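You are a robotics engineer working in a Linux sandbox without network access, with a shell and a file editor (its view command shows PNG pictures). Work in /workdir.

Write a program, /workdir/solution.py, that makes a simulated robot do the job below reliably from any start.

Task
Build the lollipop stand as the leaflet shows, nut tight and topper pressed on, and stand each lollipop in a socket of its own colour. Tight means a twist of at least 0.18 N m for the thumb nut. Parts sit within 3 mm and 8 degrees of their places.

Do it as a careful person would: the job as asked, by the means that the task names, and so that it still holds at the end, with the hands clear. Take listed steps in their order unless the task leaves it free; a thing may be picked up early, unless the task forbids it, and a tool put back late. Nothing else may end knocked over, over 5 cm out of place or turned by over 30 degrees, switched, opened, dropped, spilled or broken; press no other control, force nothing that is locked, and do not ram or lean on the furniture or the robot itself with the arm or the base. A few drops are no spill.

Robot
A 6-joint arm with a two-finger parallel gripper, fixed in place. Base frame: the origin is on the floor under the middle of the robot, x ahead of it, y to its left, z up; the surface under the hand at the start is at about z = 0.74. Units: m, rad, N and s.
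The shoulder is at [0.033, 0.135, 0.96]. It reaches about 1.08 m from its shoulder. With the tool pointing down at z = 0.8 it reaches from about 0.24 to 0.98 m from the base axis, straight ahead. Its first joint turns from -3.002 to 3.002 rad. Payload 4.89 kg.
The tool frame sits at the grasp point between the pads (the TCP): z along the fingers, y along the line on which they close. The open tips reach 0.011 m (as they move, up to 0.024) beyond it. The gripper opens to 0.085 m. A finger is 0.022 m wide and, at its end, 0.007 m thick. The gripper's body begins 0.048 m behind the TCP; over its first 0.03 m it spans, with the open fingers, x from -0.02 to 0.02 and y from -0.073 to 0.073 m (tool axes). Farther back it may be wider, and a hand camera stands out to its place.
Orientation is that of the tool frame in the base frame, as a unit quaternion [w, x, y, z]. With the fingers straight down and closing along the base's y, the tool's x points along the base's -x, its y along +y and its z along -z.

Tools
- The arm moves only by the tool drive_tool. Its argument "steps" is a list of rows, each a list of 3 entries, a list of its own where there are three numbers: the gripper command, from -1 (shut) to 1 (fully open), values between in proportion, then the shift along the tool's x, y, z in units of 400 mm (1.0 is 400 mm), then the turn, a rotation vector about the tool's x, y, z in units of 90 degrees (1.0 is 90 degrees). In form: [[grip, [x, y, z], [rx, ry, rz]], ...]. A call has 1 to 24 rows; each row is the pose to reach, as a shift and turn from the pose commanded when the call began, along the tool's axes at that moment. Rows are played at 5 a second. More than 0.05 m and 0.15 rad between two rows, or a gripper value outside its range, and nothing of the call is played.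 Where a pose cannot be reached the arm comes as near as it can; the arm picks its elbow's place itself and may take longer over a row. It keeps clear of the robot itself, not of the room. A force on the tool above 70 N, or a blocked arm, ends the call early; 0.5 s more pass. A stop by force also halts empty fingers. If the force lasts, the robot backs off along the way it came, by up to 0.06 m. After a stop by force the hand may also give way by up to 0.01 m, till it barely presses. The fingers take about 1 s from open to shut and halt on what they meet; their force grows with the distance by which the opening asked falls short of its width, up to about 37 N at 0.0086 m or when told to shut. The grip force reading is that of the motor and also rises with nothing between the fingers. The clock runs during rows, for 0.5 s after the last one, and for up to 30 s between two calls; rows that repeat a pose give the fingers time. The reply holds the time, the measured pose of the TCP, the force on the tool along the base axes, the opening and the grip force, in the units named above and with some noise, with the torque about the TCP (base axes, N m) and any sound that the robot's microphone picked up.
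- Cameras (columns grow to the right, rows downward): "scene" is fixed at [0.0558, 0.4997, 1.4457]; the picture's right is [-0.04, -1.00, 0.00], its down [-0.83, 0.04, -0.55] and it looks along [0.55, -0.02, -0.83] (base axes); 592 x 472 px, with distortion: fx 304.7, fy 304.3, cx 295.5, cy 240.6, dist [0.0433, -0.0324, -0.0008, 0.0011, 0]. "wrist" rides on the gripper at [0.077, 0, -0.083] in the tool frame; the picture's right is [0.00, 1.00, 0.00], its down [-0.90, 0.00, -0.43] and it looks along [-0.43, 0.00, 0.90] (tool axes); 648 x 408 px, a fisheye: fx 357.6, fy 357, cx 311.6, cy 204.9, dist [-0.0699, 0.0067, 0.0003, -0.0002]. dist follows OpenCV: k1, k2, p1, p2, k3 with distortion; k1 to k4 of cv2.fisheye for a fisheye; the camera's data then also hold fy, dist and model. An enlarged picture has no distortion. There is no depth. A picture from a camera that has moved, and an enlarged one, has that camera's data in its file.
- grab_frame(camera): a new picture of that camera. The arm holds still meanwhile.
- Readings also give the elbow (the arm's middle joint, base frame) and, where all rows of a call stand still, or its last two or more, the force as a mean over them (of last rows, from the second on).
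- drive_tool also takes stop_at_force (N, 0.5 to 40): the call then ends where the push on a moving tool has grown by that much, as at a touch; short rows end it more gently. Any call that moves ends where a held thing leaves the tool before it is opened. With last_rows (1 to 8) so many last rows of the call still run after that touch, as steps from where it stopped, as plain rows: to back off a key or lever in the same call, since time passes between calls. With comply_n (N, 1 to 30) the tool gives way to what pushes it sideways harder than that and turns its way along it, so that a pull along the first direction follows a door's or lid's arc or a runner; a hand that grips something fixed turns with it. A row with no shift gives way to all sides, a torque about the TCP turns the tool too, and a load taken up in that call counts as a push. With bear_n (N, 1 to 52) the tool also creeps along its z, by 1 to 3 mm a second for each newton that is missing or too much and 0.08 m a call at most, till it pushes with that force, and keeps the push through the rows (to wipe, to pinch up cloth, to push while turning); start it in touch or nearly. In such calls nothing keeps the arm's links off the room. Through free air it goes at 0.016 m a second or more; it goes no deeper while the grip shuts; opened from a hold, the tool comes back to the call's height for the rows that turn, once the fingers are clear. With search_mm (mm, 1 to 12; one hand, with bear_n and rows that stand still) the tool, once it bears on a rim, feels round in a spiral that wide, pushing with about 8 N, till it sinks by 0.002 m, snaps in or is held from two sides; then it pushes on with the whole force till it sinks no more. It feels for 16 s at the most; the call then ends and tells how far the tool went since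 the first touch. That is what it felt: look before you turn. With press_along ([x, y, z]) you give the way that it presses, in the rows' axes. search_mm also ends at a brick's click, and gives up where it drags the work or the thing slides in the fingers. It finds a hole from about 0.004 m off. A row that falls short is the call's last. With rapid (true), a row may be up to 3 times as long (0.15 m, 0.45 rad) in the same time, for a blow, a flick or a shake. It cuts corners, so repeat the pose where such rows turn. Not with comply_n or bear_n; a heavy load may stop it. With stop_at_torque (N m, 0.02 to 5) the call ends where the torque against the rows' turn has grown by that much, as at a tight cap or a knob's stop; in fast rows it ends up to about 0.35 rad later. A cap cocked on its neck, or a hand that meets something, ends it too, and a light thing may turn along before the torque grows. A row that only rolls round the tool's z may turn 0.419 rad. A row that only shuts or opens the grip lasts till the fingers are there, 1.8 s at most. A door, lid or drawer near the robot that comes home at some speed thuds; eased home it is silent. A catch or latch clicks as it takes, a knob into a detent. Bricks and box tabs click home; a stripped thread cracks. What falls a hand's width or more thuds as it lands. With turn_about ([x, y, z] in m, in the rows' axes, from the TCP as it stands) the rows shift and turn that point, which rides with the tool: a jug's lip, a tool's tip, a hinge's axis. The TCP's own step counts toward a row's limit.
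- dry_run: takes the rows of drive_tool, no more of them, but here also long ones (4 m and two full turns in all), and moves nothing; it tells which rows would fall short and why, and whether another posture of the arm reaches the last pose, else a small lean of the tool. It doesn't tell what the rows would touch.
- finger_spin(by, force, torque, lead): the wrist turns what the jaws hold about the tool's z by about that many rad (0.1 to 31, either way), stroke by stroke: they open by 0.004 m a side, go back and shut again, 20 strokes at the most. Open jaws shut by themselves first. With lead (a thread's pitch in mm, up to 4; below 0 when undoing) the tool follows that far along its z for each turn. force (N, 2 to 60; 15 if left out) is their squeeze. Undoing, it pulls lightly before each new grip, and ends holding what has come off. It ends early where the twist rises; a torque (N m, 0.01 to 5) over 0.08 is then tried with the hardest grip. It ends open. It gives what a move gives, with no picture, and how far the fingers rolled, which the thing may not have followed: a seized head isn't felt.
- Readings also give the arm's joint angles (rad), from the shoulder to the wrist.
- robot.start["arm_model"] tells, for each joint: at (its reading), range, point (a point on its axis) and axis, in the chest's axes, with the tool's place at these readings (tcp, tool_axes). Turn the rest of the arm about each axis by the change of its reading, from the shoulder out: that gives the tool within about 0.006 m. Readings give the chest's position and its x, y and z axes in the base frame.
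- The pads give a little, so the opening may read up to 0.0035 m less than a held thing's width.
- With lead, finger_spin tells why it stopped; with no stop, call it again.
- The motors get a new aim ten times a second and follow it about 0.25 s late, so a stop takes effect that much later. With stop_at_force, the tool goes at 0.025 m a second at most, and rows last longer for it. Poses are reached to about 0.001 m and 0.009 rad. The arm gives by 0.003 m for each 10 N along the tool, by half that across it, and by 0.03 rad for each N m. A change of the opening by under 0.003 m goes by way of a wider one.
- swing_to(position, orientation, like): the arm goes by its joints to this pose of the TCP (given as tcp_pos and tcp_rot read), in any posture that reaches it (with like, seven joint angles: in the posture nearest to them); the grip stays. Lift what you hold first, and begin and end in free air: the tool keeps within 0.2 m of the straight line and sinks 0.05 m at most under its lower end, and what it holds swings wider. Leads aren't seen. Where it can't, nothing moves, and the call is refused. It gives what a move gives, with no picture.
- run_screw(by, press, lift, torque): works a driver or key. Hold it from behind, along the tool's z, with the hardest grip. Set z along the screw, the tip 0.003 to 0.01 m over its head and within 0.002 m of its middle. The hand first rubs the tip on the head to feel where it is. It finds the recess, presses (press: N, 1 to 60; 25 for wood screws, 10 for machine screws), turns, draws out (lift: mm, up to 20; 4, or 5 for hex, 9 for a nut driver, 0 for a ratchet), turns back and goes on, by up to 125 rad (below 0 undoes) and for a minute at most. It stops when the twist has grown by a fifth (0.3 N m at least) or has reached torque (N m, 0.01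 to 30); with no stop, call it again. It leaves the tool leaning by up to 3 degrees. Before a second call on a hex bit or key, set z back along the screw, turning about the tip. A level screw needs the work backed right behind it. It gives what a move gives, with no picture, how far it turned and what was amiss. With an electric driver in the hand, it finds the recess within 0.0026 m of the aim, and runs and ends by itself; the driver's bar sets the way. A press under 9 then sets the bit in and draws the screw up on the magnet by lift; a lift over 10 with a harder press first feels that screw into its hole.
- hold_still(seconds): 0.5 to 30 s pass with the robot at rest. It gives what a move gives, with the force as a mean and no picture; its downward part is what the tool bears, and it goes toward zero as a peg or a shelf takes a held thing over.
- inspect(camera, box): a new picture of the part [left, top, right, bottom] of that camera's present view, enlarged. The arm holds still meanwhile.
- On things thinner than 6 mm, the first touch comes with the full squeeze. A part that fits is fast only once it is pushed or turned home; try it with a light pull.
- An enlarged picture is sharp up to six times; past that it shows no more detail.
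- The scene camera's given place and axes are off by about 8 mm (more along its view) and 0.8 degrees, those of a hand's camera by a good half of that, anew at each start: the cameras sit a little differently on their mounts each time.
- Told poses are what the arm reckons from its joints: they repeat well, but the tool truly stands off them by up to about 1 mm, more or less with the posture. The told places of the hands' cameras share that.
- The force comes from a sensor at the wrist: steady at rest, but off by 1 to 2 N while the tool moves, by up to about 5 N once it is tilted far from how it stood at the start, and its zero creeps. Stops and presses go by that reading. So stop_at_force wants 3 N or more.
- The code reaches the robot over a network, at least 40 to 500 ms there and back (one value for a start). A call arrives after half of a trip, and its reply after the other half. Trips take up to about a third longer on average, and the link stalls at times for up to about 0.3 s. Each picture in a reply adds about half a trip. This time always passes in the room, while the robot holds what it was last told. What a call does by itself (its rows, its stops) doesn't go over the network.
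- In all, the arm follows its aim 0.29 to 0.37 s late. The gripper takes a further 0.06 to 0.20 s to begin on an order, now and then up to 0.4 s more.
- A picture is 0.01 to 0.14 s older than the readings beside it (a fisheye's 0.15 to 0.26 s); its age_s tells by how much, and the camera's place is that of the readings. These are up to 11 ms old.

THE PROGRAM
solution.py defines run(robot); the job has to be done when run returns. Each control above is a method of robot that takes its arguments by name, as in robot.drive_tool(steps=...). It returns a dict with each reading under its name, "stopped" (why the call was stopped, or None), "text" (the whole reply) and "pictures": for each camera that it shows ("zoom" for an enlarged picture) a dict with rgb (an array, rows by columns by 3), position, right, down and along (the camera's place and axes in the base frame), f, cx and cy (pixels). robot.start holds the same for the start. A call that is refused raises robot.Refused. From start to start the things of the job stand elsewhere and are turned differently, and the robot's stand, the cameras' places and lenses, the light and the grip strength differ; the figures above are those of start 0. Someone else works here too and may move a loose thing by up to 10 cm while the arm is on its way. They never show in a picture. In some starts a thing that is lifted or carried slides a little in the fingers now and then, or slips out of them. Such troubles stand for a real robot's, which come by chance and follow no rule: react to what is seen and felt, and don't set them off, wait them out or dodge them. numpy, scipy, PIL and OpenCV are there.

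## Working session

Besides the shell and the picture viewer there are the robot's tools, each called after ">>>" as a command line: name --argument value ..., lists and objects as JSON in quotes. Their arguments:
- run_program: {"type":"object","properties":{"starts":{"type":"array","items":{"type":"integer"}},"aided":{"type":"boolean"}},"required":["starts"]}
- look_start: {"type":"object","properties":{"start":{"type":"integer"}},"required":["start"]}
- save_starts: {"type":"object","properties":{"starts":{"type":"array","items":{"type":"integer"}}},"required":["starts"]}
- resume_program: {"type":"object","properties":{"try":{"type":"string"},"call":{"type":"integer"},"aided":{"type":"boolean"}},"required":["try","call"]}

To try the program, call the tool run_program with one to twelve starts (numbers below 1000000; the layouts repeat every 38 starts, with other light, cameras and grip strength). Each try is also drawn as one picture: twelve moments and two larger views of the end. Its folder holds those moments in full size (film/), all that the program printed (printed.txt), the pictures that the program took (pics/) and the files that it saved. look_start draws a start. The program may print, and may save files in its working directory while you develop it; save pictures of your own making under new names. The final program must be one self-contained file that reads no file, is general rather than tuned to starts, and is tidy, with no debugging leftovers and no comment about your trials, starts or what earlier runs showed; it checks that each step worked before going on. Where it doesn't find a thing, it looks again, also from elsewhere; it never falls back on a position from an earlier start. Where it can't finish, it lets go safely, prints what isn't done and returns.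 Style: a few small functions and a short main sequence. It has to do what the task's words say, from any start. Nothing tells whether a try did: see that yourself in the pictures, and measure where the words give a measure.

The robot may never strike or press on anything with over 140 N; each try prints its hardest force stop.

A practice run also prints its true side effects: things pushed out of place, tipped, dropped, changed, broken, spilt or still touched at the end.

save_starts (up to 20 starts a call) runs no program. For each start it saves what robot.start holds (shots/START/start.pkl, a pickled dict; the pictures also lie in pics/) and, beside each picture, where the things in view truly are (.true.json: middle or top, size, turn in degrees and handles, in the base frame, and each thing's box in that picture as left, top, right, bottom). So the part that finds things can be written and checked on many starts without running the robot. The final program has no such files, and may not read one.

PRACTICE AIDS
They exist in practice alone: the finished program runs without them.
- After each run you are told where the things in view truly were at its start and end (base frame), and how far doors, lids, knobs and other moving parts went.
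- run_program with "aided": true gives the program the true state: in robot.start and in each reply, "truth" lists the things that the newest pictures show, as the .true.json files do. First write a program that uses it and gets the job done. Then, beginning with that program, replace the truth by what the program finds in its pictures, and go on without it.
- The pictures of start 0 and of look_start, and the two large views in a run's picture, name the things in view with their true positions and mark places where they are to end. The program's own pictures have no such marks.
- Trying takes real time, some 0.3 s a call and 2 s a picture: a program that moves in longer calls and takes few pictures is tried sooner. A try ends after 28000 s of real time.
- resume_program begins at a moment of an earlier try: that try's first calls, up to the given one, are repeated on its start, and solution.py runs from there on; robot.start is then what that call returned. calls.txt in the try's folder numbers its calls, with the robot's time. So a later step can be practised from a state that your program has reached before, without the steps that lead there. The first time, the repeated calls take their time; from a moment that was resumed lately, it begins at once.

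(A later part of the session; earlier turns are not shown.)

```bash
cd /workdir; cat dev/src/60_job.py
```

```text
# ---------------------------------------------------------------- picking up and putting down

NUDGES = 0.0012 * np.array([(0, 0), (0, 0), (1, 0), (-1, 0), (0, 1), (0, -1), (2, 0), (-2, 0)])


def backed_off(tool, rise=0.0):
    return shifted(tool, rise * UP - BACK_OFF * axis_of(tool))


def approach(arm, scene, tool):
    if close_to(tool, arm.pose):
        arm.slide(tool)
    else:
        arm.travel(tool, scene.relief())


def measure_hold(arm):
    """See how the held part sits between the fingers. Returns the view without that part."""
    kind = arm.held.kind
    view = arm.look(NEAR if kind.is_lollipop else WIDE)
    seen = fit_held(Thing(kind, arm.pose @ arm.held.pose), arm.pose, view)
    if seen.score < 0.5:
        raise Trouble(f"the {kind.name} is not seen in the hand")
    arm.held = Thing(kind, inv(arm.pose) @ seen.pose, seen.score)
    return view.behind(solids_of([seen]))


def grasp(arm, scene, thing, grip):
    """Feel the way down to a grip, shut the fingers and lift."""
    kind, nearly = grip.kind, shifted(grip.tool, -0.008 * axis_of(grip.tool))
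    scene.failed_grips.append(grip.tool)
    rows = line([arm.aim, backed_off(grip.tool), nearly], 0.005) + line([nearly, grip.tool], 0.002)
    if arm.drive(rows, stop_at_force=5):
        if np.linalg.norm(place_of(arm.pose) - place_of(grip.tool)) > 0.004:
            raise Trouble(f"something is in the way of the fingers at the {kind.name}")
        arm.slide(shifted(arm.pose, 0.001 * UP))
    arm.set_gap(0)
    scene.loose.remove(thing)
    if not max(kind.width - 0.005, kind.width / 2) < arm.width < kind.width + 0.003:
        arm.set_gap(grip.gap)
        raise Trouble(f"the fingers did not close on the {kind.name}")
    scene.failed_grips.pop()
    arm.held = Thing(kind, inv(arm.pose) @ thing.pose)
    if kind.reversible and axis_of(arm.held.pose)[0] > 0.35:
        arm.held = arm.held.reversed
    arm.slide(within_reach(shifted(arm.aim, 0.07 * UP)))


def pick(arm, scene, thing, goals):
    """Take a thing up, after a close look at it. Returns the spots that it may go to."""
    for looks in range(4):
        grip, spots = plan_pick(scene, thing, goals, arm.pose)
        if grip.cost == np.inf:
            raise Trouble(f"there is no way to grip the {thing.kind.name}")
        arm.gap, above = grip.gap, within_reach(backed_off(grip.tool, 0.045))
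        settled = looks == 3 or looks > 0 and close_to(above, arm.pose)
        approach(arm, scene, above)
        if settled:
            break
        scene.confirm(thing, arm.look())
    grasp(arm, scene, thing, grip)
    measure_hold(arm)
    return spots


def standoff(arm, scene, spot, tool):
    """A pose near a spot from which the camera sees both the held part and where it is to go. Over a
    tier, it sees the end of a stick against the socket's colour."""
    if spot.host in (None, scene.rack):
        return shifted(tool, (spot.depth + 0.03) * UP)
    if spot.host is not scene.foot:
        sight = apply(tool, EYE)[0] - place_of(spot.pose)
        return shifted(tool, (spot.depth - 0.006) * UP + 0.02 * sight / sight[2])
    aside = unit(-tool[:3, 0] * [1, 1, 0]) * (0.015 if arm.held.kind.keyed else arm.held.kind.radius + 0.015)
    return within_reach(made_safe(shifted(tool, (spot.depth + 0.02) * UP + aside), scene.relief(), arm.points))


def lower(arm, spot, tool):
    """Feel the way down to a tool pose, slowly where the part may meet an edge. Returns whether the
    part is so far on its way that it can only end on its seat."""
    kind, edges = arm.held.kind, np.array([spot.depth, spot.depth + POST_TOP - STUD_TOP, 0])
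    heights = [spot.depth + 0.005]
    while heights[-1] > -0.001:
        heights.append(max(heights[-1] - (0.0015 if abs(edges - heights[-1]).min() < 0.008 else 0.005), -0.001))
    rows = [shifted(tool, height * UP) for height in heights]
    arm.slide(shifted(tool, (arm.aim[2, 3] - tool[2, 3]) * UP), rows[0])
    arm.sounds = ""
    arm.drive(rows, stop_at_force=4 if kind.is_lollipop else 8)
    short = arm.pose[2, 3] - tool[2, 3]
    if kind.is_lollipop and spot.host:
        return short < spot.depth / 2 and (spot.host.kind is RACK or runs_into_socket(arm, spot))
    last_edge = edges[1] if edges[1] > 0.001 else edges[0]
    return short < max(0.004, last_edge - 0.015) or "snap" in arm.sounds


def runs_into_socket(arm, spot):
    """Whether the held lollipop's pale stick is seen to cover a coloured socket's mouth, but not its wall."""
    view, mouth = arm.look(NEAR), along(spot.pose, spot.depth)
    away = unit((mouth - place_of(view.camera)) * [1, 1, 0])
    middles = mouth + [0.003 * away, -0.0072 * away - 0.002 * UP]
    rgb = sample(view.rgb, view.project(middles + np.linspace(-0.004, 0.004, 17)[:, None, None] * np.cross(UP, away)))
    saturation = cv2.blur(1 - rgb.min(-1) / (rgb.max(-1) + 1), (1, 3))
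    at_mouth, at_wall = saturation.min(0) / saturation[:, 1].max()
    return at_mouth < 0.6 and at_wall > 0.5


def let_go(arm, gap):
    """Open the fingers and back away; a part that could roll off first comes to rest between them."""
    held, arm.held = arm.held, None
    if tilt_of(arm.pose @ held.pose) > 0.5:
        arm.set_gap(min(gap, held.kind.width + 0.006))
        arm.call("hold_still", seconds=2)
    arm.set_gap(gap)
    arm.slide(backed_off(arm.aim), within_reach(backed_off(arm.aim, 0.04)))


def put(arm, scene, spots):
    """Carry the held part to the best of these spots and leave it there. Returns that spot."""
    kind, seen, nudges = arm.held.kind, None, list(NUDGES)
    for _ in range(2 * len(NUDGES)):
        grip, spot = plan_put(scene, kind, arm.held.pose, spots, arm.pose)
        if grip.cost == np.inf or not nudges:
            break
        near = standoff(arm, scene, spot, grip.tool)
        if spot is seen and close_to(near, arm.pose, 0.005):
            nudge = unit(grip.tool[:3, :2].T * [1, 1, 0]).T @ nudges.pop(0)
            if lower(arm, spot, shifted(grip.tool, nudge)):
                let_go(arm, grip.gap)
                return spot
            arm.slide(shifted(arm.aim, (near[2, 3] - arm.aim[2, 3]) * UP), near)
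            spot.onward += 0 if spot.host else HALT_COST
        approach(arm, scene, near)
        view, seen = measure_hold(arm), spot
        if spot.host:
            scene.fit_host(spot.host, view)
    raise Trouble(f"the {kind.name} does not go into its place")


def move_part(arm, scene, thing, goals):
    """Pick a thing up, put it on a goal or a halt, and see that it stays. Returns whether it was a goal."""
    kind, spot = thing.kind, put(arm, scene, pick(arm, scene, thing, goals))
    view, thing = arm.look(), Thing(kind, spot.pose)
    if spot not in goals:
        scene.loose.append(thing)
        scene.confirm(thing, view)
    elif scene.shows(thing, [view]):
        scene.stand.append(thing)
    else:
        raise Trouble(f"the {kind.name} did not stay where it was put")
    return spot in goals


def draw_out(arm, scene, thing, tier):
    """Press the shut fingers on a thing that has fallen on to a tier, and draw it to the rim between two sockets."""
    mouths = apply(tier.pose, [mouth for _, mouth in tier.kind.sockets])
    outward = heading(bearing(mouths[np.argsort(apart(mouths, thing.middle))[:2]].mean(0) - tier.middle))
    way = (tier.middle + (tier.kind.radius - 0.006) * outward - thing.middle) * [1, 1, 0]
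    tools = frame(thing.middle + (thing.middle - tier.middle) * UP) @ holds(FINGERTIPS)[0]
    relief = Relief(solids_of(scene.things(but=thing)))
    press = cheapest(judge(relief, FINGERTIPS, tools), judge(relief, FINGERTIPS, shifted(tools, way)).cost)
    if press.cost < np.inf:
        arm.gap = 0
        arm.travel(shifted(press.tool, 0.02 * UP), scene.relief())
        scene.loose.remove(thing)
        if arm.drive(line([arm.aim, shifted(press.tool, -0.008 * UP)], 0.0015), stop_at_force=4):
            rows = 3 * [arm.aim] + line([arm.aim, shifted(arm.aim, way)], 0.002)
            arm.drive(rows, bear_n=4, press_along=(-arm.aim[2, :3]).tolist())
        arm.slide(shifted(arm.aim, 0.02 * UP))
        raise Trouble(f"the {thing.kind.name} has fallen on to the {tier.kind.name}")


def withdraw(arm, scene):
    """Get the hand away from whatever it was at, and set down on the bare table what it holds."""
    arm.drive(line([arm.aim, within_reach(shifted(arm.aim, 0.05 * UP) if arm.held else backed_off(arm.aim, 0.03))]))
    if arm.held:
        kind = arm.held.kind
        halts = [spot for spot in scene.halts(kind, Relief(solids_of(scene.things()))) if not spot.host]
        if not halts:
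            raise Trouble(f"there is no room to set the {kind.name} down")
        grip = plan_put(scene, kind, arm.held.pose, halts, arm.pose)[0]
        place = place_of(halts[0].pose) * [1, 1, 0] + (TABLE + tip_reach(kind.width) + 0.002) * UP
        tool = grip.tool if grip.cost < np.inf else tool_pose(place, -UP, np.float64(0))
        arm.travel(shifted(tool, 0.09 * UP), ALOFT)
        arm.drive(line([arm.aim, tool], 0.002), stop_at_force=4)
        scene.loose.append(Thing(NAMED[kind.name], arm.pose @ arm.held.pose))
        let_go(arm, kind.width + 0.018)


def is_in_place(arm, scene, thing, views):
    """Whether a part is seen on the stand. A lollipop that these views may hide is also looked for from above."""
    seen = scene.shows(thing, views)
    if not seen and thing.kind.is_lollipop:
        arm.travel(lookout(thing.middle + (thing.middle - scene.foot.middle) * [0.5, 0.5, 0], 1.06, angle=0), ALOFT)
        seen = scene.shows(thing, [arm.look()])
    return seen


def review(arm, scene):
    """Look at the stand from all sides and bring the scene up to date. Returns the views."""
    views, arm.gap = [], 0
    for pose in foot_poses(place_of(scene.foot.pose)):
        arm.travel(pose, ALOFT)
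        views.append(arm.look())
    scene.find_stand(views)
    if len(scene.tiers) < 2 and (foot := find_post(arm, scene.foot.pose)).score > SURE:
        scene.foot.pose = foot.pose
    scene.stand = [thing for thing in scene.stand if not thing.in_socket or is_in_place(arm, scene, thing, views)]
    for view in views:
        scene.observe(view)
    return views


def take_stock(arm, scene):
    """Withdraw and review, again if that meets with trouble itself."""
    for _ in range(3):
        try:
            withdraw(arm, scene)
            return review(arm, scene)
        except Trouble as trouble:
            failure = trouble
    raise failure


# ---------------------------------------------------------------- the job

TRIES = 12
TIGHT = 0.23  # N m at the wrist, with a margin for its sensor
FIRM, SEATED = 0.32, 0.47  # twists that the nut bears only once it is home: for a while, or at all


def look_closer(arm, scene, thing):
    arm.gap = 0
    arm.travel(lookout(thing.middle, 1.06, lean=np.interp(apart(thing.middle, SHOULDER), [0.7, 1.1], [0, 0.5])), ALOFT)
    scene.confirm(thing, arm.look())


def seek(arm, scene, kind, spare):
    """Look about until all but `spare` parts of a kind are known for sure: closer at what may be one,
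    else all over the table."""
    poses = [pose for turned in (0.1, -0.5, 0.5) for pose in survey_poses(place_of(scene.foot.pose), turned)]
    while poses and scene.missing(kind) > spare:
        unsure = [thing for thing in scene.loose_parts(kind) if thing.score <= SURE and scene.doubted(thing) < 2]
        if unsure:
            with suppress(NotThere):
                look_closer(arm, scene, unsure[0])
        else:
            arm.gap = 0
            arm.travel(poses.pop(0), ALOFT)
            scene.observe(arm.look())


def route_cost(arm, scene, thing, goals, without=()):
    scene = copy(scene)
    scene.loose = [other for other in scene.loose if other not in without]
    return plan_pick(scene, thing, goals, arm.pose)[0].cost


def first_move(arm, scene, things, goals):
    """The easiest of these things with its goals, or else a neighbour that blocks one. None if there is neither."""
    costs = [route_cost(arm, scene, thing, goals) for thing in things]
    if min(costs, default=np.inf) < np.inf:
        return things[np.argmin(costs)], goals
    for thing in things:
        others = sorted(scene.loose, key=lambda other: apart(other.middle, thing.middle))[1:]
        near = [other for other in others if apart(other.middle, thing.middle) < 0.3]
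        if route_cost(arm, scene, thing, goals, near) < np.inf:
            alone = [other for other in near if route_cost(arm, scene, thing, goals, [other]) < np.inf]
            for other in alone + near:
                if route_cost(arm, scene, other, []) < np.inf:
                    return other, []
    return None


def next_move(arm, scene, kind, goals):
    """The thing to move next, and its goals, to get a part of this kind to one of these."""
    seek(arm, scene, kind, kind.count - sum(thing.kind is kind for thing in scene.stand) - 1)
    if not (things := scene.loose_parts(kind)):
        raise DeadEnd(f"the {kind.name} is not in sight")
    if not (move := first_move(arm, scene, things, goals)):
        look_closer(arm, scene, things[0])
        for tier in scene.tiers:
            if apart(things[0].middle, tier.middle) < tier.kind.radius and 0 < (things[0].middle - tier.middle)[2] < 0.03:
                draw_out(arm, scene, things[0], tier)
        raise DeadEnd(f"there is no way to bring the {kind.name} to its place")
    return move


def bring(arm, scene, kind, goals):
    """Take a part of this kind to one of the goals, through halts and troubles as they come."""
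    failure, tries = None, 0
    while tries < TRIES:
        try:
            if failure:
                views = take_stock(arm, scene)
                for thing in (Thing(kind, goal.pose) for goal in goals):
                    if scene.missing(kind) > 0 and is_in_place(arm, scene, thing, views):
                        scene.stand.append(thing)
                        return
                for tier in scene.tiers:
                    scene.discover(views, tier)
            if move_part(arm, scene, *next_move(arm, scene, kind, goals)):
                return
            failure, tries = None, tries + 1
        except Trouble as trouble:
            failure, tries = trouble, tries + trouble.tries
    raise Trouble(failure or f"the {kind.name} was set down too often")


def is_trapped(scene, thing):
    """Whether the stand, as it grows, would make a loose thing hard or impossible to grip."""
    fixtures, stand = [scene.rack, scene.leaflet, scene.foot], scene.stand_before(thing.kind)
    now, later = (pick_options(thing, solids_of(things)).cost.min() for things in (fixtures, fixtures + stand))
    return later > now + 5


def hardest_socket(scene, foot):
    """What the lower tier's least accessible socket would cost if the foot had this pose. It is the better,
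    the more leans of the hand can serve it."""
    stand = stacked_on(foot)
    relief, costs = Relief(solids_of(stand + [scene.leaflet, scene.wall])), []
    for kind, spots in free_sockets([], stand[:2]).items():
        tools = np.array([spot.pose for spot in spots])[:, None, None] @ holds(kind)[0][3:6]
        costs += [cost.min() + 2 * np.isinf(cost).sum() for cost in judge(relief, kind, tools).cost.min(2)]
    return max(costs)


def in_the_way(things, site):
    """Those things that the foot would meet at this pose."""
    return [thing for thing in things if Relief(solids_of([thing])).rise(along(site, 0.004)[None], 0.085) > 0]


def better_site(scene):
    """A pose close by for the foot, if the leaflet or the arm's reach bars a socket where it is."""
    if hardest_socket(scene, scene.foot.pose) < np.inf:
        return None
    shifts = np.concatenate([distance * heading(np.arange(12) * np.pi / 6) for distance in (0.045, 0.08, 0.12)])
    sites = [site for site in shifted(scene.foot.pose, shifts) if not in_the_way([scene.rack, scene.tray], site)]
    costs = [hardest_socket(scene, site) + 50 * apart(place_of(site), scene.foot.middle)
             + 2 * len(in_the_way(scene.loose, site)) for site in sites]
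    return sites[np.argmin(costs)] if min(costs, default=np.inf) < np.inf else None


def move_foot(arm, scene, site):
    """Take the foot by its flat post, just clear of the table, to this pose."""
    tools = spun(scene.foot.pose @ frame((POST_TOP - 0.008) * UP, turn([np.pi, 0, 0])), [0, np.pi])
    tool, arm.gap = tools[abs(posture(tools).roll).argmin()], 0.04
    goal = site @ inv(scene.foot.pose) @ tool
    arm.travel(shifted(tool, 0.07 * UP), scene.relief())
    if not arm.drive(line([arm.aim, tool], 0.004), stop_at_force=5):
        arm.set_gap(0)
        if arm.width > 0.004:
            arm.drive(line([arm.aim, shifted(tool, 0.006 * UP), shifted(goal, 0.006 * UP), goal], 0.003))
            for thing in scene.stand:
                thing.pose = goal @ inv(tool) @ thing.pose
        arm.set_gap(0.04)
    arm.slide(shifted(arm.aim, 0.04 * UP))
    take_stock(arm, scene)


def make_room(arm, scene):
    """Make sure where all parts are. While it can still be done, shift the foot if a socket would be out
    of reach, and move away what lies by it or behind it."""
    kinds = list(LOOSE)
    for _ in range(TRIES):
        try:
            while kinds:
                seek(arm, scene, kinds.pop(), 0)
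            site = better_site(scene)
            awkward = [] if site is None else in_the_way(scene.loose, site)
            trapped = (thing for thing in scene.loose if is_trapped(scene, thing))
            if site is not None and not awkward:
                move_foot(arm, scene, site)
            elif move := first_move(arm, scene, [*awkward, *trapped], []):
                move_part(arm, scene, *move)
            else:
                return
        except Trouble:
            take_stock(arm, scene)


def spin_nut(arm, scene, tool):
    """Spin the nut down its thread until it begins to bear."""
    arm.gap = NUT.width + 0.016
    arm.travel(shifted(tool, 0.04 * UP), scene.relief())
    arm.drive(line([arm.aim, tool], 0.003), stop_at_force=5)
    for _ in range(4):
        if arm.call("finger_spin", by=31, force=15, torque=0.12, lead=1.0)["stopped"]:
            break
    arm.aim = arm.pose


def twist_home(arm, tool):
    """Turn the nut on in small steps until it seats hard or the pads slide down it, pressing as the twist
    grows so that the stand stays put. Returns whether the nut came to bear the twist that makes it tight."""
    arm.slide(tool, spun(tool, -2.0))
    idle, twists = arm.torque, np.zeros(1)
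    arm.set_gap(0)
    while twists.max() < SEATED and sum(twists > FIRM) < 12 and posture(arm.aim).roll < 2.6 \
            and arm.pose[2, 3] > tool[2, 3] - 0.01:
        arm.drive(2 * [spun(arm.aim, 0.035)], bear_n=float(np.interp(twists[-1], [0.2, FIRM], [3, 11])))
        twists = np.append(twists, arm.torque - idle)
    arm.set_gap(NUT.width + 0.016)
    arm.aim = arm.pose
    arm.slide(shifted(arm.aim, 0.06 * UP))
    return sum(twists > TIGHT) > 3 or twists.max() >= SEATED


def tighten(arm, scene):
    """Make the nut tight, and see that it has come all the way down."""
    nut = scene.stand[-1]
    for _ in range(3):
        tool = tool_pose(along(scene.foot.pose, NUT_TIGHT + 0.029), -UP, np.float64(0))
        spin_nut(arm, scene, shifted(tool, 0.002 * UP))
        tight = twist_home(arm, tool)
        views = take_stock(arm, scene)
        guesses = [shifted(scene.foot.pose, height * UP) for height in (NUT_TIGHT, STACK[NUT])]
        nut.pose = best_fit(NUT.shape, guesses, views, (0.0005, 0.0005, 0.003, 1e-6, 1e-6, 1e-6), 0.004)[0]
        if tight and nut.pose[2, 3] - guesses[0][2, 3] < 0.0025:
            return
    raise Trouble("the thumb nut does not get tight")


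def press_topper(arm, scene):
    """Press on the topper with shut fingers, harder each time, until it has been heard to snap on."""
    top = tool_pose(along(scene.foot.pose, STACK[TOPPER] + TOPPER.length + tip_reach(0)), -UP, np.float64(0))
    for force in (15, 30):
        if "snap" not in arm.sounds:
            arm.gap = 0
            arm.travel(shifted(top, 0.015 * UP), scene.relief())
            arm.drive(line([arm.aim, shifted(top, -0.015 * UP)], 0.001), stop_at_force=force)
            arm.slide(shifted(top, 0.03 * UP))
    if "snap" not in arm.sounds:
        raise Trouble("the topper does not snap on")


def build_stand(arm, scene):
    for kind, height in STACK.items():
        if kind is LARGE_TIER:
            make_room(arm, scene)
        bring(arm, scene, kind, [Spot(frame(height * UP), scene.foot, STUD_TOP - height)])
        if kind is NUT:
            tighten(arm, scene)
    press_topper(arm, scene)


def fill_tier(arm, scene, tier):
    """Stand lollipops in a tier, the easiest first."""
    given_up = set()
    while free := {kind: goals for kind, goals in free_sockets(scene.stand, [tier]).items() if kind not in given_up}:
        kind = min(free, key=lambda kind: min([route_cost(arm, scene, thing, free[kind])
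                                               for thing in scene.loose_parts(kind)], default=np.inf))
        try:
            bring(arm, scene, kind, free[kind])
        except Trouble:
            given_up.add(kind)
            take_stock(arm, scene)


def stand_lollipops(arm, scene):
    """Fill the lower tier, then the upper one, and see that every socket has its lollipop."""
    for _ in range(2):
        for tier in scene.tiers:
            fill_tier(arm, scene, tier)
        take_stock(arm, scene)
        if not free_sockets(scene.stand, scene.tiers):
            return
    raise Trouble("not every socket has its lollipop")


def give_up(arm, scene, trouble):
    """Let go safely and say what is not done."""
    placed = [thing.kind for thing in scene.stand] if scene else []
    left = [kind.name for kind in LOOSE for _ in range(kind.count - placed.count(kind))]
    print(f"Not done: {trouble}. Still to place: {', '.join(left) or 'nothing'}.")
    try:
        withdraw(arm, scene)
    except Trouble as another:
        print(f"The hand is not clear: {another}")


def run(robot):
    arm, scene = Arm(robot), None
    try:
        scene = survey(arm)
        build_stand(arm, scene)
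        stand_lollipops(arm, scene)
    except Exception as trouble:
        give_up(arm, scene, trouble)
```

```bash
cd /workdir; cat dev/src/30_detect.py dev/src/55_scene.py
```

```text
# ---------------------------------------------------------------- finding things in pictures

FLAT = (0.01, 0.01, 0.0003, 0.001, 0.001, 0.2)
RESTING = (0.006, 0.006, 0.001, 0.01, 0.01, 0.15)
LEANING = (0.006, 0.006, 0.005, 0.25, 0.25, 0.15)
LYING = (0.003, 0.006, 0.006, 0.15, 0.06, 1e-6)
ON_POST = (0.001, 0.001, 0.001, 0.01, 0.01, 0.05)
IN_SOCKET = (0.001, 0.001, 0.001, 0.05, 0.05, 0.05)


def ground_grid(views, height, step):
    """Points at this height, all over what the views show."""
    rims = []
    for view in views:
        corners = view.lift(np.array(list(product(*[(0, size) for size in view.blind.shape[::-1]]))), height)
        rims.append(np.clip(corners, place_of(view.camera) - 240 * step, place_of(view.camera) + 240 * step))
    low, high = np.min(rims, (0, 1)), np.max(rims, (0, 1))
    x, y = np.meshgrid(np.arange(low[0], high[0] + step, step), np.arange(low[1], high[1] + step, step))
    return np.stack([x, y, np.full_like(x, height)], -1)


def colour_at(view, colour, points):
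    return sample(view.masks[colour] * (1 - view.blind), view.project(points))


def round_patches(view, kind, height):
    """The most likely middles of round patches of a kind's colour and size."""
    grid = ground_grid([view], height, kind.radius / 5)
    rings = np.hypot(*np.mgrid[-8:9, -8:9])
    inner, outer = rings < 4.6, (rings > 5.9) & (rings < 8.1)
    kernel = inner / inner.sum() - 0.8 * outer / outer.sum()
    score = cv2.GaussianBlur(cv2.filter2D(colour_at(view, kind.colour, grid), -1, kernel), (3, 3), 0.6)
    peaks = (score > 0.3) & (score == cv2.dilate(score, np.ones((9, 9))))
    return grid[peaks][np.argsort(-score[peaks])[:kind.count + 4]]


def colour_match(view, poses, shape):
    """For each pose: the share of points inside the pieces that show the piece's colour."""
    shares = []
    weights = np.clip(1.4 * (np.arange(24) * 0.755 % 1) - 0.2, 0, 1)[:, None]
    for piece in shape:
        if piece.colour in view.masks:
            picked = (np.arange(24) * 0.57 % 1 * len(piece.points)).astype(int)
            inside = weights * piece.points[picked] + (1 - weights) * piece.points[::-1][picked]
            inside = 0.92 * inside + 0.08 * piece.points.mean(0)
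            shares.append(colour_at(view, piece.colour, apply(poses, inside)).mean(-1))
    return np.mean(shares, 0)


def on_its_side(tilt):
    return np.sin(tilt) > 0.8


def resting_poses(kind, spot, tilt):
    """Poses of a part whose middle is at or near this spot; a lying part's x points down."""
    yaws = np.radians(np.arange(0, 360, 4) if on_its_side(tilt) else np.arange(0, 180, 5) if kind.keyed else [0])
    axes = turn(yaws[:, None] * UP) @ turn([0, tilt, 0])
    steps = np.arange(-6, 7) * (0.004 if kind is LONG_SLEEVE else 0)
    offsets = np.unique(list(product(steps, steps, [0])), axis=0)
    offsets = offsets[np.argsort(apart(offsets, 0))]
    return (frame(spot + offsets[:, None], axes) @ frame(-kind.middle * UP)).reshape(-1, 4, 4)


def refit(thing, views, reach, floor):
    """The thing as these views show it, starting from where it was thought to be. If it seems sunk
    into the floor, it lies higher up along the line of sight."""
    kind, tilt = thing.kind, tilt_of(thing.pose)
    shape = kind.shape[:-1] if thing.in_socket else kind.shape  # its stick is mostly hidden
    if on_its_side(tilt):
        plays = [LYING]
    elif kind.keyed:
        plays = [RESTING]
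    else:
        plays = [LEANING] if np.sin(tilt) > 0.1 or kind.has_ball else [RESTING, LEANING]
    best = Thing(kind, thing.pose, -1)
    for play in plays:
        if best.score < 0.85:
            pose, score = fit(shape, thing.pose, views, play, reach, frame(thing.middle, thing.pose[:3, :3]))
            if score > best.score + 0.1:
                best = Thing(kind, pose, score)
    sunk = floor.rise(best.middle[None], 0) + min(kind.rests, key=lambda rest: abs(rest[0] - tilt))[1]
    ray = place_of(views[0].camera) - best.middle
    return Thing(kind, shifted(best.pose, max(sunk, 0) * ray / ray[2]), best.score)


def guesses_in(view, kind, level):
    """Rough poses for each place where the view seems to show this kind of part, resting at this level."""
    for tilt, height in kind.rests:
        for spot in round_patches(view, kind, level + height):
            poses = resting_poses(kind, spot, tilt)
            match = colour_match(view, poses, kind.shape)
            if match.max() > 0.3 and view.shows(spot):
                yield poses[match.argmax()]


def guesses_in_rack(view, kind, rack):
    for _, mouth in RACK.sockets * kind.is_lollipop:
        pose = rack.pose @ frame(mouth - SOCKET_DEPTH * UP)
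        if colour_match(view, pose, kind.shape[:2]) > 0.55:
            yield pose


def overlap(a, b):
    """Whether two things would fill the same space."""
    cores = [thing.middle + np.linspace(-1, 1, 5)[:, None] * axis_of(thing.pose)
             * max(0, thing.kind.length - thing.kind.middle - thing.kind.radius) for thing in (a, b)]
    return np.linalg.norm(cores[0][:, None] - cores[1], axis=2).min() < max(a.kind.radius, b.kind.radius) + 0.006


def likeliest(things, counts):
    """The best of these sightings: one to a place, and no more of a kind than its count."""
    kept = []
    for thing in sorted(things, key=lambda thing: -thing.score):
        if not any(overlap(thing, other) for other in kept) \
                and sum(other.kind is thing.kind for other in kept) < counts[thing.kind]:
            kept.append(thing)
    return kept


def find_rectangle(views, colour, size, yaws, grid, allowed=1):
    """The pose of the rectangle on this grid that is best filled with a colour and ringed by the table."""
    step = grid[0, 1, 0] - grid[0, 0, 0]
    inside, table = (np.max([colour_at(view, name, grid) for view in views], 0) for name in (colour, "table"))
    half = int(np.hypot(*size) / 2 / step) + 5
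    cells = step * np.stack(np.meshgrid(*2 * [np.arange(-half, half + 1)], [0]), -1)[:, :, 0]
    found = []
    for yaw in yaws:
        beyond = (abs(cells @ turn(yaw * UP))[..., :2] - np.divide(size, 2)).max(-1)
        inner, outer = beyond < 0, (beyond > 0) & (beyond < 3 * step)
        score = allowed * (cv2.filter2D(inside, -1, inner / inner.sum()) + cv2.filter2D(table, -1, outer / outer.sum()))
        found.append((score.max(), yaw, grid.reshape(-1, 3)[score.argmax()]))
    score, yaw, spot = max(found, key=lambda entry: entry[0])
    if score < 1:
        raise Trouble("the rack, the tray or the leaflet is not in sight")
    return frame(spot * [1, 1, 0] + TABLE * UP, turn(yaw * UP))


def best_fit(shape, poses, views, play, reach):
    return max((fit(shape, pose, views, play, reach) for pose in poses), key=lambda entry: entry[1])


def find_fixtures(views):
    """The rack, the tray, the leaflet that stands behind the rack, and the wall behind that."""
    grid, yaws = ground_grid(views, TABLE + 0.008, 0.006), np.radians(np.arange(0, 180, 3))
    board = find_rectangle(views, "wood", (0.218, 0.159), yaws, grid)
    rack = Thing(RACK, *best_fit(RACK.shape, spun(board, [0, np.pi]), views, FLAT, 0.008))
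    views = [view.behind(solids_of([rack])) for view in views]
    board = find_rectangle(views, "wood", (0.274, 0.051), yaws, grid)
    tray = Thing(TRAY, *fit(TRAY.shape, board, views, FLAT, 0.008))
    front = rack.pose if place_of(rack.pose) @ rack.pose[:3, 1] > 0 else spun(rack.pose, np.pi)
    behind_rack = (abs(apply(inv(front), grid)[..., :2] - [0, 0.25]) < [0.4, 0.2]).all(-1)
    yaws = bearing(front[:3, 0]) + np.radians(np.arange(-20, 21, 2))
    edge = find_rectangle(views, "white", (0.436, 0.04), yaws, grid, behind_rack) @ frame([0, -0.02, 0])
    leaflet = Thing(LEAFLET, *fit(LEAFLET.shape, edge, views, FLAT, 0.03))
    return [rack, tray, leaflet, Thing(WALL, frame(place_of(leaflet.pose), front[:3, :3]))]


def bare_places(views):
    """Points with nothing but table around them, well away from its edges."""
    grid = ground_grid(views, TABLE, 0.01)
    table = np.max([colour_at(view, "table", grid) for view in views], 0)
    inland = cv2.erode(cv2.dilate(table, np.ones((19, 19))), np.ones((39, 39)), borderValue=0)
    return grid[::3, ::3][(cv2.erode(table, np.ones((7, 7))) * inland)[::3, ::3] > 0.5]


def find_foot(view):
    """The pose of the foot's disc, or None."""
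    fits = [fit([DISC], frame(spot - FOOT.middle * UP), [view], (0.02, 0.02, 0.005, 1e-6, 1e-6, 1e-6), 0.015)
            for spot in round_patches(view, FOOT, TABLE + FOOT.middle)]
    return next((pose for pose, score in fits if score > 0.5), None)


def find_fingertips(views, guess):
    """The pixel of the shut fingers' edge: their outline is the one thing that is never table."""
    solid = np.uint8(np.mean([view.masks["table"] for view in views], 0) < 0.1)
    labels = cv2.connectedComponents(cv2.morphologyEx(solid, cv2.MORPH_OPEN, np.ones((9, 9))))[1]
    fingers = labels == labels[int(guess[1]) + 60, int(guess[0])]
    top = np.argmax(fingers.sum(1) > 20)
    tips = np.array([np.flatnonzero(fingers[top + 10]).mean(), top])
    if np.linalg.norm(tips - guess) > 60:
        raise Trouble("the fingertips are not in sight")
    return tips


def calibrate(views, tips, tips_pixel):
    """The error of the camera's given pose, and the foot's pose, from views of the foot. `tips` holds
    the place of the fingertips for each view."""
    discs = [find_foot(view) for view in views]
    if any(disc is None for disc in discs):
        raise Trouble("the foot is not in sight")
    matches = [match_edges(view, disc, [DISC], 0.002) for view, disc in zip(views, discs)]
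    play = np.array([0.005] * 3 + [0.01] * 3 + [0.02, 0.02, 0.001])
    middle = np.mean([place_of(disc) for disc in discs], 0) * [1, 1, 0] + TABLE * UP

    def errors(state):
        fix, foot = twist((state * play)[:6]), frame(middle + (state * play)[6:])
        rims = [misses(edges._replace(view=edges.view.moved(fix)), foot)[edges.clear] for edges in matches]
        seen = np.mean([view.moved(fix).project(point) for view, point in zip(views, tips)], 0)
        return np.concatenate([*rims, np.tile(seen - tips_pixel, 30), state])

    state = least_squares(errors, np.zeros(9), loss="soft_l1", f_scale=0.7).x
    if np.percentile(abs(errors(state)), 85) > 1.2:
        raise Trouble("the pictures of the foot disagree")
    return twist((state * play)[:6]), frame(middle + (state * play)[6:])


def stick_end(view, pose, expected):
    """The pixel at which a lollipop's stick ends: its grey and both of its edges run up to there.
    Where it hardly stands out from what is behind it, the end nearest to the expected one wins."""
    spine = along(pose, np.arange(0.05, -0.035, -0.0004)[:, None])
    pixels, scale = view.project(spine), view.f / view.depth(spine)
    across = unit(pixels[-1] - pixels[0])[::-1] * [1, -1] * scale[:, None]
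    lines = pixels + np.multiply.outer([0, 0.0013, -0.0013, 0.0027, -0.0027, 0.0041, -0.0041], across)
    core, inner, outer, beyond = np.split(cv2.blur(sample(view.rgb, lines), (3, 1)), [1, 3, 5])

    def contrast(step):
        return np.minimum(np.linalg.norm(step, axis=-1) / (0.25 * view.level), 1)

    tint = core[0] / (core[0].sum(1, keepdims=True) + 6)
    foreign = np.linalg.norm(tint - np.median(tint[:40], 0), axis=1) > 0.05
    edged = np.minimum(contrast(outer - inner), contrast(2 * outer - inner - beyond)).mean(0)
    ended = contrast(np.roll(core[0], 2, 0) - np.roll(core[0], -2, 0))
    strayed = np.minimum(np.linalg.norm(pixels - view.project(expected), axis=1) / scale / 0.004, 1)
    return pixels[(np.cumsum(np.where(foreign, -2, edged - 0.45)) + 3 * ended - 4 * strayed).argmax()]


def fit_held(thing, tool, view):
    """A held part as the view shows it; it may have slid, or turned between the pads."""
    kind, ball = thing.kind, thing.kind.has_ball

    def pivot(pose):
        x = unit(np.cross(tool[:3, 1], axis_of(pose)))
        return frame(along(pose, kind.grip), np.column_stack([x, np.cross(axis_of(pose), x), axis_of(pose)]))

    def swung(pose, angles):
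        return pivot(pose) @ frame(np.zeros(3), turn(np.outer(angles, [0, 1, 0]))) @ inv(pivot(pose)) @ pose

    snug = (0.001, 0.0007, 0.0015, 0.06 if ball else 0.01, 0.1 if ball else 0.02, 0.05 if kind.keyed else 1e-6)
    loose = (0.006, 0.001, 0.006, 0.2 if ball else 0.02, 0.2, 0.1 if kind.keyed else 1e-6)
    best, score = fit(kind.shape, thing.pose, [view], snug, 0.006, pivot(thing.pose))
    for guess in swung(thing.pose, [0, 0.2, -0.2, 0.45, -0.45, 0.8, -0.8]):
        if score < 0.72:
            other = fit(kind.shape, guess, [view], loose, 0.012, pivot(guess))
            best, score = other if other[1] > score + 0.15 else (best, score)
    if kind.is_lollipop and axis_of(best) @ axis_of(tool) < -0.4:
        guesses = swung(best, np.linspace(-0.6, 0.6, 241))
        end = stick_end(view, best, place_of(thing.pose))
        off = np.linalg.norm(view.project(place_of(guesses)) - end, axis=1) / view.scale(place_of(best))
        guess = guesses[np.hypot(off / 0.0005, angle_between(axis_of(guesses), axis_of(thing.pose)) / 0.1).argmin()]
        best, score = fit(kind.shape, guess, [view], snug, 0.0015, pivot(guess))
    return Thing(kind, best, score)


# ---------------------------------------------------------------- what is where

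SURE = 0.75  # a sighting with a lower score gives way to a better one


class Scene:
    """The fixtures, the stand with all that is on it, and the loose parts."""

    def __init__(self, views, foot):
        self.rack, self.tray, self.leaflet, self.wall = find_fixtures(views)
        self.foot, self.stand, self.loose, self.doubts, self.failed_grips = foot, [foot], [], [], []
        self.bare, self.floor = bare_places(views), Relief([self.rack.pieces[0].points, self.tray.pieces[0].points])
        self.discover(views)

    def things(self, but=None):
        return [thing for thing in [self.rack, self.tray, self.leaflet, self.wall] + self.stand + self.loose
                if thing is not but]

    @property
    def tiers(self):
        return [thing for thing in self.stand if thing.kind.sockets]

    def stand_before(self, kind):
        """The stand as it may be by the time that a part of this kind has its turn."""
        stand = [thing for thing in stacked_on(self.foot.pose) if STACK[thing.kind] < STACK.get(kind, 1)]
        sockets = free_sockets([], stand) if kind.is_lollipop else {}
        return stand + [Thing(lollipop, spot.pose) for lollipop, spots in sockets.items() for spot in spots]

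    def loose_parts(self, kind):
        return [thing for thing in self.loose if thing.kind is kind]

    def missing(self, kind):
        """How many parts of a kind are in no place that is known for sure."""
        return kind.count - sum(thing.kind is kind and thing.score > SURE for thing in self.stand + self.loose)

    def relief(self):
        """For crossing the table: it also clears loose parts that have been moved unseen."""
        return Relief(solids_of(self.things(but=self.wall)), TABLE + 0.07)

    def unhidden(self, view, thing):
        """The view without what may stand in front of a thing."""
        others = solids_of(other for other in self.things(but=self.wall) if other is not thing)
        return view.behind(points for points in others if points[:, 2].max() > thing.middle[2]
                           and 0 < view.depth(points.mean(0)) < view.depth(thing.middle))

    def sightings(self, view, kind, tier=None):
        """The parts of a kind that a view seems to show on the table, or fallen on to a tier: within reach
        and not at too low an angle."""
        if tier:
            poses = [pose for pose in guesses_in(view, BY_THE_HOLE.get(kind, kind), tier.middle[2])
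                     if apart(along(pose, kind.middle), tier.middle) < tier.kind.radius + 0.003]
        else:
            poses = [*guesses_in(view, kind, TABLE), *guesses_in_rack(view, kind, self.rack)]
        for pose in poses:
            middle = along(pose, kind.middle)
            if 0.25 < apart(middle, SHOULDER) < 1.15 and view.looks_down_on(middle):
                thing = refit(Thing(kind, pose), [view], 0.005 + kind.radius / 10, self.floor)
                if thing.score > 0.5:
                    yield thing

    def discover(self, views, tier=None):
        """Look for the parts whose places are not known for sure, on the table or on a tier."""
        counts = {kind: self.missing(kind) for kind in LOOSE}
        unsure = [thing for thing in self.loose if thing.score <= SURE]
        self.loose = [thing for thing in self.loose if thing.score > SURE]
        known = [points for points in solids_of(self.stand + self.loose + [self.leaflet])
                 if not tier or points[:, 2].max() > tier.middle[2] + 0.004]
        views = [view.behind(known) for view in views]
        found = [thing for view in views for kind in LOOSE if counts[kind] > 0
                 for thing in self.sightings(view, kind, tier) if not any(overlap(thing, other) for other in self.loose)]
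        for thing in found:
            thing.score -= 0.12 * self.doubted(thing)
        for thing in likeliest(unsure + [thing for thing in found if thing.score > 0.3], counts):
            if thing not in unsure and (again := refit(thing, views, 0.006, self.floor)).score > 0.5:
                thing.pose = again.pose
            self.loose.append(thing)

    def observe(self, view):
        """Bring the loose parts up to date with a view."""
        for thing in list(self.loose):
            if view.shows(thing.middle) and (clear := self.unhidden(view, thing)).shows(thing.middle):
                seen = refit(thing, [clear], 0.006, self.floor) if view.depth(thing.middle) < 0.3 else None
                if seen and seen.score > 0.7:
                    thing.pose, thing.score = seen.pose, max(thing.score, seen.score)
                elif is_gone(thing, clear):
                    self.loose.remove(thing)
        self.discover([view])

    def confirm(self, thing, view):
        """Make sure of a thing from close by: it may have been moved, or lie otherwise than it seemed."""
        clear = self.unhidden(view, thing)
        seen = refit(thing, [clear], 0.008, self.floor)
        for other in self.sightings(clear, thing.kind):
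            if other.score > seen.score + 0.06 and overlap(other, thing):
                seen = other
        if seen.score > (0.5 if seen.in_socket else max(0.72 - 0.06 * self.doubted(thing), 0.5)):
            thing.pose, thing.score = seen.pose, 1
        else:
            self.loose.remove(thing)
            self.doubts.append(thing)
        self.observe(view)
        if thing not in self.loose:
            raise NotThere(f"the {thing.kind.name} is not where it was")

    def doubted(self, thing):
        return sum(doubt.kind is thing.kind and overlap(thing, doubt) for doubt in self.doubts)

    def shape_among(self, things, pose):
        """The shape of these things in a pose's frame, with all else that may hide them."""
        return [Piece(piece.colour if thing in things else None, apply(inv(pose), piece.points))
                for thing in dict.fromkeys(things + self.stand + self.loose) for piece in thing.pieces]

    def fit_stand(self, views, guess, reach):
        """Move the stand as a whole to where the views show it, if they do."""
        shape = [Piece(None if thing.kind.is_lollipop else piece.colour, apply(inv(self.foot.pose), piece.points))
                 for thing in self.stand for piece in thing.pieces]
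        pose, score = fit(shape, guess, views, (0.005, 0.005, 0.0005, 1e-6, 1e-6, 0.05), reach)
        if score > 0.5:
            change = pose @ inv(self.foot.pose)
            for thing in self.stand:
                thing.pose = change @ thing.pose
        return score > 0.5

    def find_stand(self, views):
        """Find the stand, wherever it has been pushed, and how its tiers are turned."""
        tiers = self.tiers
        for tier in tiers:
            tier.pose = frame(along(self.foot.pose, STACK[tier.kind]), tier.pose[:3, :3])
        if not self.fit_stand(views, self.foot.pose, 0.005):
            shifts = 0.008 * np.array(list(product(range(-15, 16), range(-15, 16), [0])))
            yaws = np.radians(np.arange(-90, 90, 8) if tiers else [0])
            guesses = np.concatenate([shifted(pose, shifts) for pose in spun(self.foot.pose, yaws)])
            shape = self.shape_among(tiers or [self.foot], self.foot.pose)
            match = sum(colour_match(view, guesses, shape) for view in views)
            if not self.fit_stand(views, guesses[match.argmax()], 0.015):
                raise Trouble("the stand is not in sight")
        for tier in tiers:
            self.fit_part(tier, views, 0.008)

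    def fit_part(self, thing, views, reach):
        """Refine the pose of a part of the stand, or of the rack, if the views show it."""
        play = (0.002, 0.002, 0.001, 0.003, 0.003, 0.06)
        pose, score = fit(self.shape_among([thing], thing.pose), thing.pose, views, play, reach)
        if score > 0.45:
            thing.pose = pose
        return score > 0.45

    def fit_host(self, host, view):
        """Refine the pose of what a part is to go on or in."""
        if host is self.foot and self.fit_stand([view], host.pose, 0.005):
            self.fit_part(host, [view], 0.003)
        elif host is self.foot or not self.fit_part(host, [view], 0.005):
            raise Trouble(f"the {host.kind.name} is not where it was")

    def shows(self, thing, views):
        """Whether the views show a part in its place on the stand. A lollipop may lean in its socket."""
        shape = [piece._replace(colour=None) if piece.colour == "grey" else piece
                 for piece in self.shape_among([thing], thing.pose)]
        if thing.kind.is_lollipop:
            return any(fit(shape, thing.pose, [view], IN_SOCKET, 0.007)[1] > 0.33 for view in views)
        return fit(shape, thing.pose, views, ON_POST, 0.004)[1] > 0.45

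    def halts(self, kind, relief):
        """Free spots where a part may be left for a while: upright, in the rack or on the table, or lying."""
        free = self.bare[(relief.rise(self.bare[:, None], max(0.07, kind.radius + 0.02)) < 0.001)
                         & (apart(self.bare, self.foot.middle) > 0.2 + kind.radius)]
        places = []
        for place in free[np.argsort(abs(apart(free, SHOULDER) - 0.55) + 0.3 * apart(free, self.foot.middle))]:
            if len(places) < 3 and all(apart(place, other) > 0.1 for other in places):
                places.append(place)
        spots = [Spot(frame(place)) for place in places] if not kind.is_lollipop else [
            Spot(frame(mouth - SOCKET_DEPTH * UP), self.rack, SOCKET_DEPTH) for _, mouth in RACK.sockets
            if relief.rise(apply(self.rack.pose, mouth), 0.016) < 0.002]
        lying = [rest for rest in kind.rests if on_its_side(rest[0])] + [(np.pi / 2, 0.0255)] * (kind is TOPPER)
        for place, (tilt, height), yaw in product(places, lying, (-1.5, 0, 1.5)):
            axes = turn((bearing(place - SHOULDER) + yaw) * UP) @ turn([0, tilt, 0])
            middle = place + height * UP + 0.02 * axes[:, 2] * [1, 1, 0]
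            spots.append(Spot(frame(middle, axes) @ frame(-kind.middle * UP)))
        return spots


def stacked_on(foot):
    return [Thing(kind, shifted(foot, height * UP)) for kind, height in STACK.items()]


def free_sockets(stand, tiers):
    """For each kind of lollipop, the empty sockets of its colour on these tiers."""
    free = {}
    for tier in tiers:
        for colour, mouth in tier.kind.sockets:
            spot = Spot(frame(mouth - SOCKET_DEPTH * UP), tier, SOCKET_DEPTH)
            if all(apart(place_of(spot.pose), thing.middle) > 0.02 for thing in stand):
                free.setdefault(LOLLIPOPS[colour], []).append(spot)
    return free


def is_gone(thing, view):
    """Whether the view shows bare table or board where a thing should be."""
    ring = thing.middle + 0.75 * thing.kind.radius * heading(np.arange(12) * np.pi / 6)
    own, table, wood = (colour_at(view, colour, ring).mean() for colour in (thing.kind.colour, "table", "wood"))
    return own < 0.25 and table + wood > 0.6 and view.looks_down_on(thing.middle)


def roughly_find_foot(arm):
    """Where the foot is: from the fixed camera, or else from a sweep with the hand's."""
    picture = arm.robot.start["pictures"]["scene"]
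    for angle in np.array([0, 0.5, -0.5, 1, -1, 1.5, -1.5, 0]) + bearing(place_of(arm.pose)):
        for spot in round_patches(View(picture, white_balance([picture])), FOOT, TABLE + FOOT.middle):
            return spot
        arm.travel(lookout(0.6 * heading(angle) + TABLE * UP, 1.24), ALOFT)
        picture = arm.snap()
    raise Trouble("the foot is not in sight")


def find_post(arm, disc):
    """The foot, turned as its flat post is: from an enlarged picture straight down the post."""
    arm.travel(lookout(along(disc, POST_TOP), 1.03, angle=0), ALOFT)
    guesses, play = spun(disc, np.radians(np.arange(0, 180, 20))), (0.002, 0.002, 0.0003, 1e-6, 1e-6, 0.3)
    return Thing(FOOT, *best_fit(POST_END, guesses, [arm.look(AHEAD)], play, 0.004))


def survey(arm):
    """Look the table over with shut fingers, and measure the camera's own pose on the way."""
    arm.gap = 0
    spot = roughly_find_foot(arm)
    for turned in (0, 0.15, -0.15):
        try:
            pictures, tools = [], []
            for pose in foot_poses(spot) + survey_poses(spot, turned):
                arm.travel(pose, ALOFT)
                pictures.append(arm.snap())
                tools.append(arm.pose)
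            arm.balance = white_balance(pictures)
            views = [View(picture, arm.balance) for picture in pictures]
            tips = [apply(tool, SHUT_TIPS)[0] for tool in tools]
            spot = next((place_of(disc) for disc in map(find_foot, views[::-1]) if disc is not None), spot)
            arm.fix, disc = calibrate(views[:5], tips, find_fingertips(views, views[0].project(tips[0])))
            if (foot := find_post(arm, disc)).score <= SURE:
                raise Trouble("the post is not in sight")
            return Scene([view.moved(arm.fix).behind(hand_solids(tool, 0)) for view, tool in zip(views, tools)], foot)
        except Trouble as trouble:
            failure = trouble
    raise failure
```

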